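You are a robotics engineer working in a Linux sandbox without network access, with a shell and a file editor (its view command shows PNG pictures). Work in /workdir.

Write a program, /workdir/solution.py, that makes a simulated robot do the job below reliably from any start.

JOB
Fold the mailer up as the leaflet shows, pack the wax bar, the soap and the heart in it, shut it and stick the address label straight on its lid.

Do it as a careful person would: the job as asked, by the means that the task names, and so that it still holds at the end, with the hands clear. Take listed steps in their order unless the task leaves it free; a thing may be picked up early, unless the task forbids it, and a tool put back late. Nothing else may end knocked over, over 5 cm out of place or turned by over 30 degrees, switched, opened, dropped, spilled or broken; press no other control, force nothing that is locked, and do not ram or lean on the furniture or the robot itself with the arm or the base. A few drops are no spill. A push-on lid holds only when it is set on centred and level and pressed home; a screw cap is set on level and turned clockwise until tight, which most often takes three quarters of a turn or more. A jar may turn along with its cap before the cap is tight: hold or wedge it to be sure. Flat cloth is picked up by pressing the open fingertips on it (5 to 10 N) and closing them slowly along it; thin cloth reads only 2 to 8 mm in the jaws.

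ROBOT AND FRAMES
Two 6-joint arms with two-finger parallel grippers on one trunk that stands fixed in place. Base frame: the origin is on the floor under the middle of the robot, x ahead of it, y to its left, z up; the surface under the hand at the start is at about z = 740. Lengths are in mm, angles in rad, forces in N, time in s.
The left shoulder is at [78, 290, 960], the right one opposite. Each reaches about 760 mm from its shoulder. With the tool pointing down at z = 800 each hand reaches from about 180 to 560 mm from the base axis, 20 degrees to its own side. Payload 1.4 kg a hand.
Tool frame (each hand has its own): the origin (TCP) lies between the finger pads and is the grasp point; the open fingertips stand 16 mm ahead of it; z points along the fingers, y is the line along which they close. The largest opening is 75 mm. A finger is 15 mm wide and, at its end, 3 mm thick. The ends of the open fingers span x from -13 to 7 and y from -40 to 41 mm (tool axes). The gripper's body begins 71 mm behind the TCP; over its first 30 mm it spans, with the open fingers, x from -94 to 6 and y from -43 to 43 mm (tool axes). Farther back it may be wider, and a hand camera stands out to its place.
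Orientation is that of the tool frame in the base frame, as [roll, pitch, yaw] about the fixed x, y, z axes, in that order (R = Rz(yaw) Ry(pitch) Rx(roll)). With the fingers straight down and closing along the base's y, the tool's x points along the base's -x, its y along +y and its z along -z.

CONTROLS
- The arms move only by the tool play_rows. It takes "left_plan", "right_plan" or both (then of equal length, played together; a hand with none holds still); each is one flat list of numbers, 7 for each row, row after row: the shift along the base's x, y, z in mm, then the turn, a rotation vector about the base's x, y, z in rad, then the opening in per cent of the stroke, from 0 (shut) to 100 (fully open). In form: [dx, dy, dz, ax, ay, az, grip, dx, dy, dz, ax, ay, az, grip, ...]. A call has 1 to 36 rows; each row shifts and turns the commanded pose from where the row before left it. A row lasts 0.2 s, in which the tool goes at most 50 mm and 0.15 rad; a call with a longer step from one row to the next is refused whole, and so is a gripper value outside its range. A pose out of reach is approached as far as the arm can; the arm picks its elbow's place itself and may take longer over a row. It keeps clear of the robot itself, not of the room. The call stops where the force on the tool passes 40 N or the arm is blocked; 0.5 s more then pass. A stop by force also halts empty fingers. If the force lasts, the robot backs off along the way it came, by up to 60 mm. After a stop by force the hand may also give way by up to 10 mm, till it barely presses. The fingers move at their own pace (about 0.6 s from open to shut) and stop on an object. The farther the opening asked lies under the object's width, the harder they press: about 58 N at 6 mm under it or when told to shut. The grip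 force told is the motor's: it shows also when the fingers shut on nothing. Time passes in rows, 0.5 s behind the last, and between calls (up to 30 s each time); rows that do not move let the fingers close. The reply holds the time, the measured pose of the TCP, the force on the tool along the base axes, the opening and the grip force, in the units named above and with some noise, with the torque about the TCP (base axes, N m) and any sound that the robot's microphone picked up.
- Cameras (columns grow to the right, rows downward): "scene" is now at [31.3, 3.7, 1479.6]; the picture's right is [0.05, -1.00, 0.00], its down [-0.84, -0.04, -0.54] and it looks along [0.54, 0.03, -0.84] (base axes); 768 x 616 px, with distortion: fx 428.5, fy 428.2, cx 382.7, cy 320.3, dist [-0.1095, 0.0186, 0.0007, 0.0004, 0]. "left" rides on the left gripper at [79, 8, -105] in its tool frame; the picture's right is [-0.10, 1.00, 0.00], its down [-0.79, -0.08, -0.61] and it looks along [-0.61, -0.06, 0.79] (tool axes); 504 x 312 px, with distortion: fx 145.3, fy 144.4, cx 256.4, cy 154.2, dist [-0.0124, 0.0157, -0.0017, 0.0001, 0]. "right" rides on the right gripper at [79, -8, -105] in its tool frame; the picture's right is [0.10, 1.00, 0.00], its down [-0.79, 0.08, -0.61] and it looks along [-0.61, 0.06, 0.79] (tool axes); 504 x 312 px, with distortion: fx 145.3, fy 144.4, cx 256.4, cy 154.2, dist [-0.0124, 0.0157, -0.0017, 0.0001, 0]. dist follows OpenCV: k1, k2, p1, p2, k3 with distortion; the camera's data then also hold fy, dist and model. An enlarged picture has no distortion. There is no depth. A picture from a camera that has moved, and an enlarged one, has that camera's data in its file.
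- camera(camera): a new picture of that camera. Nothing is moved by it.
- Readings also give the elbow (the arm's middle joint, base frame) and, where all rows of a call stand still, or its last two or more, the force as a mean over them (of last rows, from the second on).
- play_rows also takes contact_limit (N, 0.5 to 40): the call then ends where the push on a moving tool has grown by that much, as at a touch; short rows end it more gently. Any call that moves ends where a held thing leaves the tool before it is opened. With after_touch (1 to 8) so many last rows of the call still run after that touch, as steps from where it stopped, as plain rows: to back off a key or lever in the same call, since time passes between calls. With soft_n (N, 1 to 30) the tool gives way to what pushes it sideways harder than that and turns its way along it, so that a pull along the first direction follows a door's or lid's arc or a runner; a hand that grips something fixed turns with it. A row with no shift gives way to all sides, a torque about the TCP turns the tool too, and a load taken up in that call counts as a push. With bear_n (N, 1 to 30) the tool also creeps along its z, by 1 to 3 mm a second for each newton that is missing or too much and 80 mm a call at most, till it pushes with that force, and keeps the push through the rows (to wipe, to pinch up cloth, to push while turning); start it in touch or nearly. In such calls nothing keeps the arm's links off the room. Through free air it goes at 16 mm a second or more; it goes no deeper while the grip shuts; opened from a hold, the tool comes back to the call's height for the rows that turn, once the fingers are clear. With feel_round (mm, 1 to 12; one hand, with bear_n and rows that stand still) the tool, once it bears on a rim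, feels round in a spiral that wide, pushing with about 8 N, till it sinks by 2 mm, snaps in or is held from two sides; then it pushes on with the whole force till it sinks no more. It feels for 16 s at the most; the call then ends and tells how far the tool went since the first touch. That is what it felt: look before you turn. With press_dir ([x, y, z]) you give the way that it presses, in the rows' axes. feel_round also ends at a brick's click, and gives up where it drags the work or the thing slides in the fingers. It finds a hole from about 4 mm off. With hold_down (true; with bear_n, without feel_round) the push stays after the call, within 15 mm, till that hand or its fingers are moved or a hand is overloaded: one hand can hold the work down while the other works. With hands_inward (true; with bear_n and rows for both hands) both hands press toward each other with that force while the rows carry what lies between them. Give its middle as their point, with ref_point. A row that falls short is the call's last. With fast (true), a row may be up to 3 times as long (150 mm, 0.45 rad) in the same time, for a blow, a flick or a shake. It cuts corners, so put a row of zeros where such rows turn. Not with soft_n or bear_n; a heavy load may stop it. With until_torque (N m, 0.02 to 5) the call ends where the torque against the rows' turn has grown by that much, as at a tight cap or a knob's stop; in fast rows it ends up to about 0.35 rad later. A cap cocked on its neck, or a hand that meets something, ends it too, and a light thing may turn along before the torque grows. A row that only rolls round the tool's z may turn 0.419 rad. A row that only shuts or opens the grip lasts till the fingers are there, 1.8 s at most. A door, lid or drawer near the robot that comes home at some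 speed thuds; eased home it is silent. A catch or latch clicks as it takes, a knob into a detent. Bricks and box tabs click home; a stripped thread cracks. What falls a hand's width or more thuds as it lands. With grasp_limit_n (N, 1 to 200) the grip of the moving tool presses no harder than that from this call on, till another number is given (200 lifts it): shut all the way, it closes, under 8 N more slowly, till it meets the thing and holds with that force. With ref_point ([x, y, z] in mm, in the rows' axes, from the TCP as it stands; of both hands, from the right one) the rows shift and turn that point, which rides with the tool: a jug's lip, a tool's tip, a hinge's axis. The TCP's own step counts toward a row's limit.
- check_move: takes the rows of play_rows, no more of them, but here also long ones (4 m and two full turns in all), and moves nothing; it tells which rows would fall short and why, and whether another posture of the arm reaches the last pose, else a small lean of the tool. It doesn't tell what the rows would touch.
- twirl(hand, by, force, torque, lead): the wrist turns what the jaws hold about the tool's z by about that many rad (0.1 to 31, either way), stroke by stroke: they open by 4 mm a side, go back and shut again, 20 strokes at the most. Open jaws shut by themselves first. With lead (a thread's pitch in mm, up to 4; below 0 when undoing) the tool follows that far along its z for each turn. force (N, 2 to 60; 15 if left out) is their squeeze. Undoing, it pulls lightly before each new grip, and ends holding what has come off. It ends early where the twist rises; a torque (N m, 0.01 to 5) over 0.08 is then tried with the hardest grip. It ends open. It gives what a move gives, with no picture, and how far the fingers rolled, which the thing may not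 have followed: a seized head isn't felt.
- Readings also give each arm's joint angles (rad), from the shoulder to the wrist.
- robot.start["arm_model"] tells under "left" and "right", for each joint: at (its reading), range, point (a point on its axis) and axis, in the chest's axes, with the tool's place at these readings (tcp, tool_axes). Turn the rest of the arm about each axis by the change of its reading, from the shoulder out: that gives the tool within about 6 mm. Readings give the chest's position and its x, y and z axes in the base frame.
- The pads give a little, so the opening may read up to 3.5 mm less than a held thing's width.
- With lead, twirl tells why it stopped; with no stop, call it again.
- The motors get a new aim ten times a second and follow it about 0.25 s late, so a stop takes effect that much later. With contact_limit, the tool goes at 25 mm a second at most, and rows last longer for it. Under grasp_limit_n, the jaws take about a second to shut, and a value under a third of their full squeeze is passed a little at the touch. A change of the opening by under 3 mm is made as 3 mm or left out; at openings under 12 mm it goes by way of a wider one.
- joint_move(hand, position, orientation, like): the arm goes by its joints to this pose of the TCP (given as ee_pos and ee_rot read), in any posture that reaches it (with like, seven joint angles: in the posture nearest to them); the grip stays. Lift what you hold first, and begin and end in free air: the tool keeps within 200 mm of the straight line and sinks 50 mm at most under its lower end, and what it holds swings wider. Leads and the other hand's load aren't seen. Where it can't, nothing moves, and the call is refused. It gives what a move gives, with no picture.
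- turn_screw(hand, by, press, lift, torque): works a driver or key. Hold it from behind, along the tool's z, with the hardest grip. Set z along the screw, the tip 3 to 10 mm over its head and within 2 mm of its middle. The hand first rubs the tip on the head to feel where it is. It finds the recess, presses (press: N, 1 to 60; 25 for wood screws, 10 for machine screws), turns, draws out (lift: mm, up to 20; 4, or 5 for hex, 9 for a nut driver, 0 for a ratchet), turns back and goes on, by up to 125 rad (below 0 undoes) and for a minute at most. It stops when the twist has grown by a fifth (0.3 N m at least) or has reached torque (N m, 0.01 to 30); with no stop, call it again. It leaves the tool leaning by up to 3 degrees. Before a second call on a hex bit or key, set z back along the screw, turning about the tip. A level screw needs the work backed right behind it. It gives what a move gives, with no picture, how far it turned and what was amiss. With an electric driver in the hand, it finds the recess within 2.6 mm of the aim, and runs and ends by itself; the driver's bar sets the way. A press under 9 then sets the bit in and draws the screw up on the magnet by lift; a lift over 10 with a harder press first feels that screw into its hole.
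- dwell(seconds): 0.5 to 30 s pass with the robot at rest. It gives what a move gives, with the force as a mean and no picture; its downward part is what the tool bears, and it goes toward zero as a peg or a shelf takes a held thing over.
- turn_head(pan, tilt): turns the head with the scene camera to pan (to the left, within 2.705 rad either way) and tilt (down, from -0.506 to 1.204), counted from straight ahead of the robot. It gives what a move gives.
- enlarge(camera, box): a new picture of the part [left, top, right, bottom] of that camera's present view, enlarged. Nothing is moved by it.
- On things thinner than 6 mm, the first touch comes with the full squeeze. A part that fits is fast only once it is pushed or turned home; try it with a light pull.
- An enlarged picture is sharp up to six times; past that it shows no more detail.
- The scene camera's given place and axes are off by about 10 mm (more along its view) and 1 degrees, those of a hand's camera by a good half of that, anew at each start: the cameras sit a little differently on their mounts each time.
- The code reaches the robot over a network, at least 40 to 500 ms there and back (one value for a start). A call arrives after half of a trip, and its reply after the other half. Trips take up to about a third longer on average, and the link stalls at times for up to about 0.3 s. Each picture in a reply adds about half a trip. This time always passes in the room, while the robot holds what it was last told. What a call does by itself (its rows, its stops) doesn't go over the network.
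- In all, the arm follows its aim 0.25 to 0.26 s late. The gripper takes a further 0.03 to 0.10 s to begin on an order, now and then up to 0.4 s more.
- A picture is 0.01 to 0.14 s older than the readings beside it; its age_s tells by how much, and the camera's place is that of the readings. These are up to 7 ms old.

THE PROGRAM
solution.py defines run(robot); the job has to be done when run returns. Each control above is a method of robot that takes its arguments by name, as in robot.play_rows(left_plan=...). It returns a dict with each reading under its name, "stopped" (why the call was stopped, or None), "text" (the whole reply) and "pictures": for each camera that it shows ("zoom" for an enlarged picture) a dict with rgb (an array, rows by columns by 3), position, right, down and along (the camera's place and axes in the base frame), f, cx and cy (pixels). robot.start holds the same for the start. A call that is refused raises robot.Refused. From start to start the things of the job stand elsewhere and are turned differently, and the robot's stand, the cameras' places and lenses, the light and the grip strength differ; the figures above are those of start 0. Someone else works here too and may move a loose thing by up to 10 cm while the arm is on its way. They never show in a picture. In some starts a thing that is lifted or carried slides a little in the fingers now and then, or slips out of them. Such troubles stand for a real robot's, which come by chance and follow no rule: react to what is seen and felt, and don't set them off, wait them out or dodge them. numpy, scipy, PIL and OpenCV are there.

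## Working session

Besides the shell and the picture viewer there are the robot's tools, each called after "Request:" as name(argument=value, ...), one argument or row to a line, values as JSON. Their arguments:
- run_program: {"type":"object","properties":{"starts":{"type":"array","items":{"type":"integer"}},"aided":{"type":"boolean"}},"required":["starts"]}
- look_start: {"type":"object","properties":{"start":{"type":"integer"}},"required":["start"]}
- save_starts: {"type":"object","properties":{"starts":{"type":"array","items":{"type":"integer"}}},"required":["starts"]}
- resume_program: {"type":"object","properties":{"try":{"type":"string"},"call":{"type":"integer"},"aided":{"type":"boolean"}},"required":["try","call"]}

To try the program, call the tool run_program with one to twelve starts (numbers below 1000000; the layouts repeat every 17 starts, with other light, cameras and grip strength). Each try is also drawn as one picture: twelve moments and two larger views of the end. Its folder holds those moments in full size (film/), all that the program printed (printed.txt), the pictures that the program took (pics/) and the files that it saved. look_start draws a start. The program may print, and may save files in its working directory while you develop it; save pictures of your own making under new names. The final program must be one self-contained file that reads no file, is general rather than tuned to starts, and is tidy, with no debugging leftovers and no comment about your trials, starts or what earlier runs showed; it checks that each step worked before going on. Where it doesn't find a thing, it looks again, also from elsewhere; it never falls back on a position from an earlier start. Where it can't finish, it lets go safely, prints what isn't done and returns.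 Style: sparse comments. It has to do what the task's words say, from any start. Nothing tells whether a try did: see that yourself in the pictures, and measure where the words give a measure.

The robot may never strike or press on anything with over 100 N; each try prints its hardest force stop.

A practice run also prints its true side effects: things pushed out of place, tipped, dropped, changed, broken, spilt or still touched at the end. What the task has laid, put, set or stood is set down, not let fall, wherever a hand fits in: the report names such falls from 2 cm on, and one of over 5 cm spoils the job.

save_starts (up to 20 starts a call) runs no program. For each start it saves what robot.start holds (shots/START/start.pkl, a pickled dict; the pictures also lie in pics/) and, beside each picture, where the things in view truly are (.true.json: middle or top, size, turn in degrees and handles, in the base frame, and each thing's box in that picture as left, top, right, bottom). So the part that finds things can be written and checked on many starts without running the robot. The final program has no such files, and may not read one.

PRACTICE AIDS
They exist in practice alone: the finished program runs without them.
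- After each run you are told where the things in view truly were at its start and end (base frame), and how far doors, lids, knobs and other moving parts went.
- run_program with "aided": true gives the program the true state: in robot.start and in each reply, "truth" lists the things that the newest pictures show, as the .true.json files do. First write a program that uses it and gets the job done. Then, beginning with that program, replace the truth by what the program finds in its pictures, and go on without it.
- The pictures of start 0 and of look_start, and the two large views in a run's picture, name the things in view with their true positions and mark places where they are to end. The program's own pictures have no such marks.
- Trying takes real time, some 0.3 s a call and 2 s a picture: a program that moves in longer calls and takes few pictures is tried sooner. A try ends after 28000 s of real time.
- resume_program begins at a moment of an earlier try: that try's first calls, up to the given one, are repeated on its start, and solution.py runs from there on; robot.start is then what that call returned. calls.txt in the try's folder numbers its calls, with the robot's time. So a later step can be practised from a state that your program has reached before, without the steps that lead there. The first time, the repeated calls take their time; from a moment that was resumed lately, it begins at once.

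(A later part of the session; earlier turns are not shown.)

```bash
cd /workdir && sed -n 1,620p solution.py
```

```text
"""Folds the mailer, packs the wax bar, the soap and the heart, shuts the lid and sticks the label on.

The cameras and arms are first calibrated on the flat blank. A hinged model of the mailer, fitted to the
pictures, then places every move and checks every step. Lengths are in mm, forces in N and, unless they
are joint angles, angles in degrees.
"""

import itertools
import math
import re

import cv2
import numpy as np
from scipy import ndimage, optimize, spatial
from scipy.spatial.transform import Rotation


# ---- Geometry and kinematics ----

L, R = "left", "right"
HANDS = (L, R)
SIDE = {L: 1.0, R: -1.0}
OTHER = {L: R, R: L}
X, Y, Z = np.eye(3)
DOWN = np.diag([-1.0, 1.0, -1.0])


def vec(*a):
    return np.array(a, float)


def unit(v):
    return np.asarray(v, float) / np.linalg.norm(v)


def rot(v):
    return cv2.Rodrigues(np.asarray(v, float))[0]


def rotvec(m):
    return Rotation.from_matrix(m).as_rotvec()


def turn(axis, deg):
    return rot(np.asarray(axis, float) * math.radians(deg))


def pose(p, r=None):
    t = np.eye(4)
    t[:3, 3] = p
    if r is not None:
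        t[:3, :3] = r
    return t


def inv(t):
    return pose(-t[:3, :3].T @ t[:3, 3], t[:3, :3].T)


def apply(t, p):
    return np.asarray(p, float) @ t[:3, :3].T + t[:3, 3]


def nudge(v):
    return pose(v[:3], rot(v[3:6]))


def wrap(deg):
    return (deg + 180.0) % 360.0 - 180.0


Q_REF = vec(0, 0, math.pi / 2, math.pi / 2, math.pi / 2, 0)
Q_MIN = vec(-2.583, -1.535, 0.035, -1.535, 0.035, -2.059)
Q_MAX = vec(3.019, 2.059, 3.054, 1.535, 3.106, 2.059)


def chain(hand, q):
    """Tool pose, joint points and joint axes for the six joint angles."""
    s = SIDE[hand]
    y = 300.0 * s
    points = vec((60, y, 919), (80, y, 960), (80, y, 1224), (325, y, 1284), (325, y, 1210), (325, y, 1174.7))
    axes = vec(-s * Z, Y, Y, Y, s * X, s * Z)
    t = np.eye(4)
    for j in range(6):
        r = rot(axes[j] * (q[j] - Q_REF[j]))
        step = pose(points[j] - r @ points[j], r)
        points[j], axes[j] = apply(t, points[j]), t[:3, :3] @ axes[j]
        t = t @ step
    return t @ pose((281, y, 1043.7), DOWN), points, axes


def solve_arm(hand, t):
    """Joint angles for a tool pose, and the least distance to a joint limit (below 0: out of reach)."""
    s = SIDE[hand]
    w = apply(t, (-44, 0, -166.3)) - vec(60, 300 * s, 960)
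    az = math.atan2(w[1], w[0])
    r = rot(-az * Z) @ t[:3, :3]
    side = math.asin(np.clip(r[1, 2], -1, 1))
    pitch = math.atan2(-r[0, 2], -r[2, 2])
    m = (rot(pitch * Y) @ rot(side * X)).T @ r @ DOWN
    roll = math.atan2(m[1, 0], m[0, 0])
    u = math.hypot(w[0], w[1]) - 20 + 74 * math.sin(pitch)
    v = w[2] + 74 * math.cos(pitch)
    a, b, d = 264.0, math.hypot(245, 60), math.hypot(u, v)
    c = (a * a + b * b - d * d) / (2 * a * b)
    inner = math.acos(np.clip(c, -1, 1))
    q2 = math.atan2(u, v) - math.asin(np.clip(b * math.sin(inner) / d, -1, 1))
    q3 = math.pi / 2 + math.pi / 2 + math.atan2(60, 245) - inner
    q4 = math.pi / 2 + pitch - q2 - (q3 - math.pi / 2)
    q = vec(-s * az, q2, q3, q4, math.pi / 2 + s * side, s * roll)
    room = min((q - Q_MIN).min(), (Q_MAX - q).min(), (a + b - d) / 100)
    return q, room


# ---- Pictures and the flat blank ----

TABLE = 740.0
CARD = 2.7


class View:
    """A picture with its camera's lens and pose."""

    def __init__(self, pic):
        self.rgb = np.ascontiguousarray(pic["rgb"])
        self.h, self.w = self.rgb.shape[:2]
        self.f = vec(pic["f"], pic.get("fy", pic["f"]))
        self.c = vec(pic["cx"], pic["cy"])
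        self.dist = np.asarray(pic.get("dist", np.zeros(5)), float)
        axes = np.array([pic["right"], pic["down"], pic["along"]], float).T
        self.given = pose(pic["position"], Rotation.from_matrix(axes).as_matrix())
        self.pose = self.given
        r, g, b = np.moveaxis(self.rgb.astype(np.float32), -1, 0)
        self.tint = (g + b) / 2 - r
        self.hue = self.tint / (r + g + b + 30)
        self.teal = (self.tint > 0.17 * (g + r) + 4) & (g > 0.8 * b)
        self.wood = (r - b > 0.17 * (r + b) + 6) & (g > 0.6 * r) & (r > 45)

    def project(self, points, at=None):
        v = apply(inv(self.pose if at is None else at), points)
        n = v[..., :2] / np.maximum(v[..., 2:], 1.0)
        x, y = n[..., 0], n[..., 1]
        k1, k2, p1, p2, _ = self.dist
        r2 = np.minimum(x * x + y * y, 6.0)
        k = 1 + k1 * r2 + k2 * r2 * r2
        bent = np.stack([x * k + 2 * p1 * x * y + p2 * (r2 + 2 * x * x),
                         y * k + p1 * (r2 + 2 * y * y) + 2 * p2 * x * y], -1)
        return np.where(v[..., 2:] > 5, bent * self.f + self.c, -1e4)

    def rays(self, uv):
        k = vec((self.f[0], 0, self.c[0]), (0, self.f[1], self.c[1]), (0, 0, 1))
        n = cv2.undistortPoints(np.asarray(uv, float).reshape(-1, 1, 2), k, self.dist)[:, 0]
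        return np.column_stack([n, np.ones(len(n))]) @ self.pose[:3, :3].T

    def on_level(self, uv, z):
        d = self.rays(uv)
        return self.pose[:3, 3] + d * ((z - self.pose[2, 3]) / d[:, 2:])

    def sample(self, image, uv, outside=0.0):
        uv = np.asarray(uv, np.float32)
        flat = uv.reshape(-1, 2)
        n = len(flat)
        flat = np.concatenate([flat, np.zeros((-n % 512, 2), np.float32)]).reshape(-1, 512, 2)
        out = cv2.remap(np.asarray(image, np.float32), flat, None, cv2.INTER_LINEAR, borderValue=(outside,) * 4)
        return out.reshape(-1, *image.shape[2:])[:n].reshape(*uv.shape[:-1], *image.shape[2:])

    def inside(self, uv, margin=2):
        return ((uv >= margin) & (uv <= vec(self.w, self.h) - 1 - margin)).all(-1)


def level(x, y, yaw, z=TABLE):
    return pose((x, y, z), turn(Z, yaw))


def yaw_of(t):
    return math.degrees(math.atan2(t[1, 0], t[0, 0]))


def along_polygon(poly, spacing, margin=2.0):
    """Points along a polygon's sides with each side's direction."""
    points, tangents = [], []
    for a, b in zip(poly, np.roll(poly, -1, 0)):
        length = np.linalg.norm(b - a)
        if length > 2 * margin + 1:
            n = max(1, int((length - 2 * margin) / spacing))
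            for s in margin + (np.arange(n) + 0.5) * (length - 2 * margin) / n:
                points.append(a + (b - a) * s / length)
                tangents.append((b - a) / length)
    return np.array(points), np.array(tangents)


def flat_outline(half):
    return np.concatenate([half, half[::-1] * (-1, 1)])


def stencil(outline, yaw, cell, k, shift=0.0):
    """The turned and shifted outline, filled in on a grid that reaches k cells to each side."""
    corners = (outline @ turn(Z, yaw)[:2, :2].T + shift) / cell + k
    return np.float32(cv2.fillPoly(np.zeros((2 * k + 1,) * 2, np.uint8), [np.int32(corners[:, ::-1] * 16)], 1, shift=4))


def find_flat_blank(view):
    """Coarse pose of the flat blank from its colour."""
    cell = 4.0
    xs, ys = np.meshgrid(np.arange(-120, 1100, cell), np.arange(-800, 800, cell), indexing="ij")
    grid = np.stack([xs, ys, 0 * xs + TABLE + CARD], -1)
    vote = view.sample(view.teal.astype(np.float32) - view.wood, view.project(grid))
    best, k = (-1e9,), 80
    for yaw in range(0, 360, 3):
        shape = stencil(OUTLINE, yaw, cell, k)
        score = cv2.matchTemplate(vote, shape, cv2.TM_CCORR) / shape.sum()
        i, j = np.unravel_index(score.argmax(), score.shape)
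        best = max(best, (score[i, j], xs[i + k, 0], ys[0, j + k], yaw))
    return level(*best[1:])


def find_edges(view, points, outward, reach):
    """Where the card's colour ends near each point, looking outward: pixels, normals and which were found."""
    uv = view.project(points)
    side = view.project(points + np.cross(Z, outward)) - uv
    normal = side[:, ::-1] * (1, -1) / (np.linalg.norm(side, axis=1, keepdims=True) + 1e-9)
    normal *= np.sign(((view.project(points + outward) - uv) * normal).sum(1, keepdims=True))
    s = np.arange(-reach - 3, reach + 3.01, 0.5)
    line = uv[:, None] + s[None, :, None] * normal[:, None]
    tint = ndimage.gaussian_filter1d(view.sample(view.tint, line), 1.2, axis=1)
    teal, wood = view.sample(view.teal, line), view.sample(view.wood, line)
    drop = tint[:, :-2] - tint[:, 2:]
    k = 6 + (drop[:, 5:-5] * (1 - 0.3 * np.abs(s[6:-6]) / reach)).argmax(1)
    i = np.arange(len(k))
    a, b, c = drop[i, k - 2], drop[i, k - 1], drop[i, k]
    offset = s[k] + 0.5 * np.clip(0.5 * (a - c) / np.minimum(a - 2 * b + c, -1e-6), -1, 1)
    beyond = np.minimum(k[:, None] + np.arange(3, 12), len(s) - 1)
    ok = (teal[i, k - 5] > 0.5) & (wood[i[:, None], beyond].max(1) > 0.5) & (b > 4)
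    ok &= view.inside(line[i, k - 6]) & view.inside(line[i, k + 6])
    return uv + offset[:, None] * normal, normal, ok


def locate_camera(view, blank, reaches):
    """Moves the view's pose until the flat blank's outline fits. Gives how many edges fit and their usual miss."""
    rim, along = (np.pad(p, ((0, 0), (0, 1))) for p in along_polygon(OUTLINE, 5.0))
    points, outward = apply(blank, rim + CARD * Z), np.cross(along, Z) @ blank[:3, :3].T
    start, x = view.pose, np.zeros(6)
    scale = vec(1, 1, 1, 0.01, 0.01, 0.01)
    for reach in reaches:
        uv, normal, ok = find_edges(view, points, outward, reach)
        if ok.sum() < 20:
            view.pose = start
            return 0, math.inf

        def error(x):
            e = ((view.project(points[ok], start @ nudge(x * scale)) - uv[ok]) * normal[ok]).sum(1)
            return np.concatenate([e, x * reach * 0.01])

        fit = optimize.least_squares(error, x, loss="cauchy", f_scale=reach / 5, max_nfev=15)
        x = fit.x
        view.pose = start @ nudge(x * scale)
    misses = np.abs(fit.fun[:-6])
    return (misses < 1).sum(), np.median(misses)


# Half of the flat mailer in its own frame: x to its right, y toward the lid, origin in the middle of the floor.
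HALF = vec((10, -121.3), (95, -121.3), (95, -119.5), (124, -117.5), (149.5, -104), (149.5, -66), (146.5, -63),
           (96, -63), (96, -59), (105, -60.1), (161.3, -60.1), (161.3, -56), (229, -53), (229, 53), (161.3, 56),
           (161.3, 60.1), (105, 60.1), (96, 59), (96, 63), (146.5, 63), (149.5, 66), (149.5, 104), (124, 117.5),
           (95, 119.5), (95, 122), (88, 124), (97, 126.6), (106.5, 131), (115, 138), (123, 146), (132.2, 158.6),
           (141, 173.8), (141, 211), (87.5, 230), (87.5, 237), (82.5, 237), (82.2, 272), (80.2, 281), (75, 288),
           (68, 292), (59, 293.5))
OUTLINE = flat_outline(HALF)


# ---- Arms and cameras ----

# Hand poses are those of the fingertips' end, 16 mm ahead of the TCP.
TIP = pose((0, 0, 16.0))
DEG = math.pi / 180
PARK = {h: pose((240, 450 * SIDE[h], 960), turn(Z, 35 * SIDE[h]) @ DOWN) for h in HANDS}


class Failed(Exception):
    pass


def expect(good, otherwise):
    if not good:
        raise Failed(otherwise)


def frame(z, y):
    z = unit(z)
    y = unit(y - z * np.dot(y, z))
    return np.column_stack([np.cross(y, z), y, z])


def blend(a, b, s):
    return pose(a[:3, 3] * (1 - s) + b[:3, 3] * s, rot(rotvec(b[:3, :3] @ a[:3, :3].T) * s) @ a[:3, :3])


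def shifted(t, d):
    return pose(t[:3, 3] + d, t[:3, :3])


class Arm:
    """One arm's true kinematics: joint offsets, sag, the base's and the camera's mounting."""

    SPREAD = vec(1, 2, 2, 5, 2, 1.5, 25, 6, 10, 1, 1, 1, 5, 5, 5, 0.7, 0.7, 0.7, 0.1, 0.1, 0.3, 0.5)
    EXPECTED = np.concatenate([np.zeros(18), (0.03, -0.05, 0.5, 1.0)])

    def __init__(self, hand):
        self.hand = hand
        self.x = self.EXPECTED.copy()
        self.mount = None
        self.shots = []
        self.tip_ray = None

    def load(self, q):
        t, p, a = chain(self.hand, q)
        masses = ((1.2, (p[1] + p[2]) / 2), (1.0, (p[2] + p[3]) / 2), (0.45, p[4]), (0.4, p[5]),
                  (0.7, apply(t, (-40, 0, -90))))
        m, c = vec(*[m for m, _ in masses]), vec(*[c for _, c in masses])
        return vec(*[9.81e-3 * np.cross(m[j - 1:] @ (c[j - 1:] - p[j]), -Z) @ a[j] for j in range(1, 5)])

    def base(self, x):
        foot = pose((60, 300 * SIDE[self.hand], 919))
        return foot @ nudge(np.concatenate([x[6:9], x[9:12] * DEG])) @ inv(foot)

    def slack(self, x, load):
        return (x[:6] + np.concatenate([[0], x[18:22] * load, [0]])) * DEG

    def tip(self, q, x=None, load=None):
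        x = self.x if x is None else x
        return self.base(x) @ chain(self.hand, q + self.slack(x, self.load(q) if load is None else load))[0] @ TIP

    def lens(self, x=None):
        x = self.x if x is None else x
        return self.mount @ nudge(np.concatenate([x[12:15], x[15:18] * DEG]))

    def joints(self, t):
        """Joint readings that put the fingertips at t, and the room left to the joints' limits."""
        q, room = solve_arm(self.hand, inv(self.base(self.x)) @ t @ inv(TIP))
        q = q - self.slack(self.x, self.load(q))
        return q, min(room + 0.1 if room > -0.1 and q[2] > 0.25 else room, (q - Q_MIN).min(), (Q_MAX - q).min())

    def nearest(self, t):
        return np.clip(self.joints(t)[0], Q_MIN + 0.02, Q_MAX - 0.02)

    def lever(self, q):
        """Joint torques in N m for each newton that the fingertips exert."""
        t, p, a = chain(self.hand, q)
        return np.cross(a, (t @ TIP)[:3, 3] - p) / 1000

    def fit(self):
        def error(x):
            lens, out = self.lens(x), [0.5 * (x - self.EXPECTED) / self.SPREAD]
            for q, load, seen in self.shots:
                t, s = self.tip(q, x, load), seen @ inv(lens)
                out += [t[:3, 3] - s[:3, 3], cv2.Rodrigues(t[:3, :3] @ s[:3, :3].T)[0].ravel() * 3 / DEG]
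            if self.tip_ray is not None:
                v = apply(inv(lens), (5.5, 0, 0))
                out.append((v[:2] - self.tip_ray * v[2]) * (3, 1))
            return np.concatenate(out)

        fit = optimize.least_squares(error, self.x, loss="soft_l1", x_scale=self.SPREAD, max_nfev=12)
        self.x = fit.x
        return np.linalg.norm(fit.fun[22:22 + 6 * len(self.shots)].reshape(-1, 6), axis=1)


class Way:
    """A point on a hand's path: the fingertips' pose, the gap of the jaws and the force to exert."""

    def __init__(self, t=None, gap=None, force=(0, 0, 0)):
        self.t, self.gap, self.force = t, gap, np.asarray(force, float)

    def after(self, last):
        return Way(last.t if self.t is None else self.t, last.gap if self.gap is None else self.gap, self.force)

    def toward(self, other, s):
        return Way(blend(self.t, other.t, s), self.gap * (1 - s) + other.gap * s,
                   self.force * (1 - s) + other.force * s)


class Rig:
    """Moves both hands to true poses and takes pictures whose cameras are placed truly."""

    GAIN = vec(80, 80, 80, 10, 10, 10)
    FLEX = vec(0, 0.03, 0.03, 0.7, 0.9, 0.9) * DEG
    STICTION = vec(0.2, 0.3, 0.3, 0.22, 0.2, 0.2) * DEG
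    STRIDE = vec(0.09, 0.1, 0.1, 0.12, 0.12, 0.13)

    def __init__(self, robot):
        self.robot = robot
        self.reply = robot.start
        self.arm = {h: Arm(h) for h in HANDS}
        self.way, self.sent, self.aim, self.lead = {}, {}, {}, {}
        self.scene_fix = np.eye(4)
        self.scene = None
        self.clicked = False
        for h in HANDS:
            self.rest(h, self.width(h))
            self.arm[h].mount = inv(self.reading(h) @ TIP) @ View(robot.start["pictures"][h]).given

    def rest(self, hand, gap):
        self.way[hand], self.sent[hand] = Way(self.at(hand), gap), self.reading(hand)
        self.aim[hand], self.lead[hand] = self.joints(hand), np.zeros(6)

    def reading(self, hand):
        return pose(self.reply[hand + "_ee_pos"], Rotation.from_euler("xyz", self.reply[hand + "_ee_rot"]).as_matrix())

    def joints(self, hand):
        return solve_arm(hand, self.reading(hand))[0]

    def at(self, hand):
        q = self.joints(hand)
        return self.arm[hand].tip(q - self.FLEX * self.GAIN * (self.aim.get(hand, q) - q))

    def tip(self, hand):
        return self.at(hand)[:3, 3]

    def width(self, hand):
        return self.reply[hand + "_grip_width"]

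    def force(self, hand):
        """What the fingertips exert, from how far the joints trail their aim."""
        q = self.joints(hand)
        return np.linalg.lstsq(self.arm[hand].lever(q) / self.GAIN[:, None], self.aim[hand] - q, rcond=None)[0]

    def legs(self, paths):
        paths = {h: p if isinstance(p, list) else [p] for h, p in paths.items() if p is not None}
        here = {h: self.way[h] for h in paths}
        for i in range(max(map(len, paths.values()))):
            ways = {h: p[min(i, len(p) - 1)] for h, p in paths.items()}
            there = {h: (w if isinstance(w, Way) else Way(w)).after(here[h]) for h, w in ways.items()}
            yield here, there
            here = there

    def move(self, paths, step=30.0, **options):
        """Goes straight from point to point of each hand's path, by step mm a row. Tells whether it got to the end."""
        rows = []
        for here, there in self.legs(paths):
            n = max(max(np.linalg.norm(b.t[:3, 3] - here[h].t[:3, 3]) / step,
                        np.linalg.norm(b.force - here[h].force) / 3,
                        np.linalg.norm(rotvec(b.t[:3, :3] @ here[h].t[:3, :3].T)) / min(0.13, 0.03 + 0.007 * step))
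                    for h, b in there.items())
            n = max(1, math.ceil(n - 1e-6))
            for s in np.arange(1, n + 1) / n:
                rows.append({h: here[h].toward(b, s) for h, b in there.items()})
        return self.play(rows, **options)

    def travel(self, paths, **options):
        """Goes through free air from point to point by the joints, so that every pose on the way can be reached."""
        rows = []
        for here, there in self.legs(paths):
            ends = {h: [self.arm[h].nearest(w[h].t) for w in (here, there)] for h in here}
            n = math.ceil(max(np.abs((b - a) / self.STRIDE).max() for a, b in ends.values()) + 1e-6)
            for s in np.arange(1, n + 1) / n:
                rows.append({h: Way(self.arm[h].tip(a + (b - a) * s), there[h].gap) for h, (a, b) in ends.items()})
        return self.play(rows, **options)

    def play(self, rows, holding=False, **options):
        """Plays the rows. Card that yields in the jaws is told as a loss too: that ends the rows only when holding."""
        hands, steps = list(rows[0]), []
        sent, aim, lead = dict(self.sent), dict(self.aim), dict(self.lead)
        for number, row in enumerate(rows):
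            last, d = dict(sent), {}
            for h, way in row.items():
                q = self.arm[h].joints(way.t)[0]
                q = q + self.arm[h].lever(q) @ way.force * (1 / self.GAIN + self.FLEX)
                q = np.clip(q, Q_MIN + 0.015, Q_MAX - 0.015)
                aim[h], lead[h] = q, np.clip(lead[h] + 2 * (q - aim[h]), -self.STICTION, self.STICTION)
                sent[h] = chain(h, q + lead[h])[0]
                d[h] = np.concatenate([sent[h][:3, 3] - last[h][:3, 3], rotvec(sent[h][:3, :3] @ last[h][:3, :3].T)])
            n = math.ceil(max(max(np.linalg.norm(v[:3]) / 49, np.linalg.norm(v[3:]) / 0.147, 1e-3) for v in d.values()))
            steps += [(number, {h: (d[h] / n, row[h], blend(last[h], sent[h], (k + 1) / n), aim[h], lead[h])
                                for h in hands}) for k in range(n)]
        for i in range(0, len(steps), 36):
            numbers, part = zip(*steps[i:i + 36])
            plans = {h + "_plan": [float(v) for s in part for v in (*s[h][0], np.clip(s[h][1].gap / 0.75, 0, 100))]
                     for h in hands}
            self.ask("play_rows", **plans, **options)
            for h in hands:
                _, self.way[h], self.sent[h], self.aim[h], self.lead[h] = part[-1][h]
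            stopped = self.reply["stopped"] or ""
            if stopped or "out of reach" in self.reply["text"]:
                # A stop also takes the push from the hand that has no rows.
                pushing = {h: w for h, w in self.way.items() if stopped and h not in hands and w.force.any()}
                for h in HANDS if stopped else hands:
                    self.rest(h, self.way[h].gap)
                if pushing:
                    self.move(pushing)
                at = re.search(r"in row (\d+)", stopped)
                if holding or not at or "left the tool" not in stopped:
                    return False
                done = numbers[min(int(at[1]), len(numbers)) - 1] + 1
                return self.play(rows[done:] or rows[-1:], len(rows) == 1, **options)
        return True

    def settle(self, hand, target, within=1.0, tries=3):
        """Shifts the aim until the fingertips are at the target."""
        for _ in range(tries):
            miss = target - self.tip(hand)
            if np.linalg.norm(miss) < within:
                break
            way = self.way[hand]
            self.move({hand: Way(shifted(way.t, 0.8 * miss), force=way.force)})

    def catch_up(self, hand):
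        """Rows are relative: where a hand in free air is far from its aim, sends it there by its joints."""
        aim = self.sent[hand]
        if np.linalg.norm(self.reading(hand)[:3, 3] - aim[:3, 3]) > 11:
            orientation = Rotation.from_matrix(aim[:3, :3]).as_euler("xyz")
            self.ask("joint_move", hand=hand, position=aim[:3, 3].tolist(), orientation=orientation.tolist())

    def ask(self, control, **arguments):
        reply = getattr(self.robot, control)(**arguments)
        self.clicked |= "click" in reply["text"]
        if "left_ee_pos" in reply:
            self.reply = reply
        return reply

    def grip(self, hand, gap, **options):
        self.move({hand: Way(gap=gap, force=self.way[hand].force)}, **options)

    def scene_view(self):
        self.scene = View(self.ask("camera", camera="scene")["pictures"]["scene"])
        self.scene.pose = self.scene.given @ self.scene_fix
        return self.scene

    def close_up(self, point, radius):
        s = self.scene
        uv = s.project(point)
        half = radius * s.f[0] / np.linalg.norm(point - s.pose[:3, 3]) * vec(1, s.h / s.w)
        box = np.clip(np.concatenate([uv - half, uv + half]), 0, (s.w, s.h, s.w, s.h))
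        view = View(self.ask("enlarge", camera="scene", box=[int(v) for v in box])["pictures"]["zoom"])
        view.pose = s.pose
        return view

    def hand_view(self, hand, box=None):
        if box is None:
            view = View(self.ask("camera", camera=hand)["pictures"][hand])
        else:
            view = View(self.ask("enlarge", camera=hand, box=box)["pictures"]["zoom"])
        view.pose = self.at(hand) @ self.arm[hand].lens()
        return view

    def look_at(self, point):
        d = point - vec(30, 0, 1480)
        pan, tilt = math.atan2(d[1], d[0]), math.atan2(-d[2], math.hypot(d[0], d[1]))
        self.ask("turn_head", pan=pan, tilt=min(tilt, 1.2))
        return self.scene_view()


# ---- Models of the mailer and the arms ----

class Panel:
    """A stiff piece of the mailer, with its crease, in the flat blank's coordinates."""

    def __init__(self, parent, hinge, out, corners):
        self.parent = parent
        c = vec(*corners)
        self.corners = c if cv2.contourArea(np.float32(c), True) > 0 else c[::-1]
        # The crease's frame: x runs out along the flat panel, y along the crease, z up.
        self.crease = pose((*hinge, CARD / 2), frame(Z, np.cross(Z, (*out, 0))))
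        side = np.roll(self.corners, -1, 0) - self.corners
        self.normals = side[:, ::-1] * (1, -1) / np.linalg.norm(side, axis=1, keepdims=True)
        self.offsets = (self.normals * self.corners).sum(1)
        lo, hi = self.corners.min(0), self.corners.max(0)
        grid = np.mgrid[lo[0] + 3:hi[0]:8, lo[1] + 3:hi[1]:8].reshape(2, -1).T
        dots = np.concatenate([self.corners, along_polygon(self.corners, 5, 0)[0], grid[self.beyond(grid) < 0]])
        self.dots = np.column_stack([dots, np.full(len(dots), CARD / 2)])
        self.rim, along = along_polygon(self.corners, 4.0, 1.5)
        self.rim_along = np.column_stack([along, np.zeros(len(along))])
        self.face = grid[self.beyond(grid) < -4][::3]

    def beyond(self, p):
        return (p[..., :2] @ self.normals.T - self.offsets).max(-1)


def make_panels():
    def both(half):
        return flat_outline(vec(*half))

    panels = {"floor": Panel(None, (0, 0), (1, 0), both([(98.25, -59), (98.25, 59)])),
              "front": Panel("floor", (0, -59), (0, -1), both([(94.8, -121.3), (94.8, -59)])),
              "back": Panel("floor", (0, 59), (0, 1), both([(94.8, 59), (94.8, 122)])),
              "lid": Panel("back", (0, 122), (0, 1), both([(87.05, 122), (87.05, 236.9)])),
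              "tuck": Panel("lid", (0, 236.9), (0, 1),
                            both([(82.5, 236.9), (82.2, 272), (80.2, 281), (75, 288), (68, 292), (59, 293.5)]))}
    ear = vec((94.8, 63), (146.5, 63), (149.5, 66), (149.5, 104), (124, 117.5), (94.8, 119.5))
    wing = vec((87.05, 124), (97, 126.6), (106.5, 131), (115, 138), (123, 146), (132.2, 158.6), (141, 173.8),
               (141, 211), (87.05, 230))
    for hand in HANDS:
        s = -SIDE[hand]
        for name, parent, x, y, corners in (
                ("front ear", "front", 94.8, -91, ear * (1, -1)), ("back ear", "back", 94.8, 91, ear),
                ("wing", "lid", 87.05, 192, wing),
                ("outer", "floor", 98.25, 0, [(98.25, -60.1), (161.3, -60.1), (161.3, 60.1), (98.25, 60.1)]),
                ("top", hand + " outer", 161.3, 0, [(161.3, -56), (168.1, -55.7), (168.1, 55.7), (161.3, 56)]),
                ("inner", hand + " top", 168.1, 0, [(168.1, -55.7), (229, -53), (229, 53), (168.1, 55.7)])):
            panels[hand + " " + name] = Panel(parent, (s * x, y), (s, 0), vec(*corners) * (s, 1))
    return panels


PANELS = make_panels()


class Mailer:
    """Where the mailer lies and how far each crease is folded, in degrees."""

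    def __init__(self, place, angles=None):
        self.place = place
        self.angle = dict.fromkeys(PANELS, 0.0) | (angles or {})

    def bent(self, angles):
        return Mailer(self.place, self.angle | angles)

    def poses(self):
        out = {None: self.place}
        for name, p in PANELS.items():
            out[name] = out[p.parent] @ p.crease @ pose((0, 0, 0), turn(Y, -self.angle[name])) @ inv(p.crease)
        return out
```

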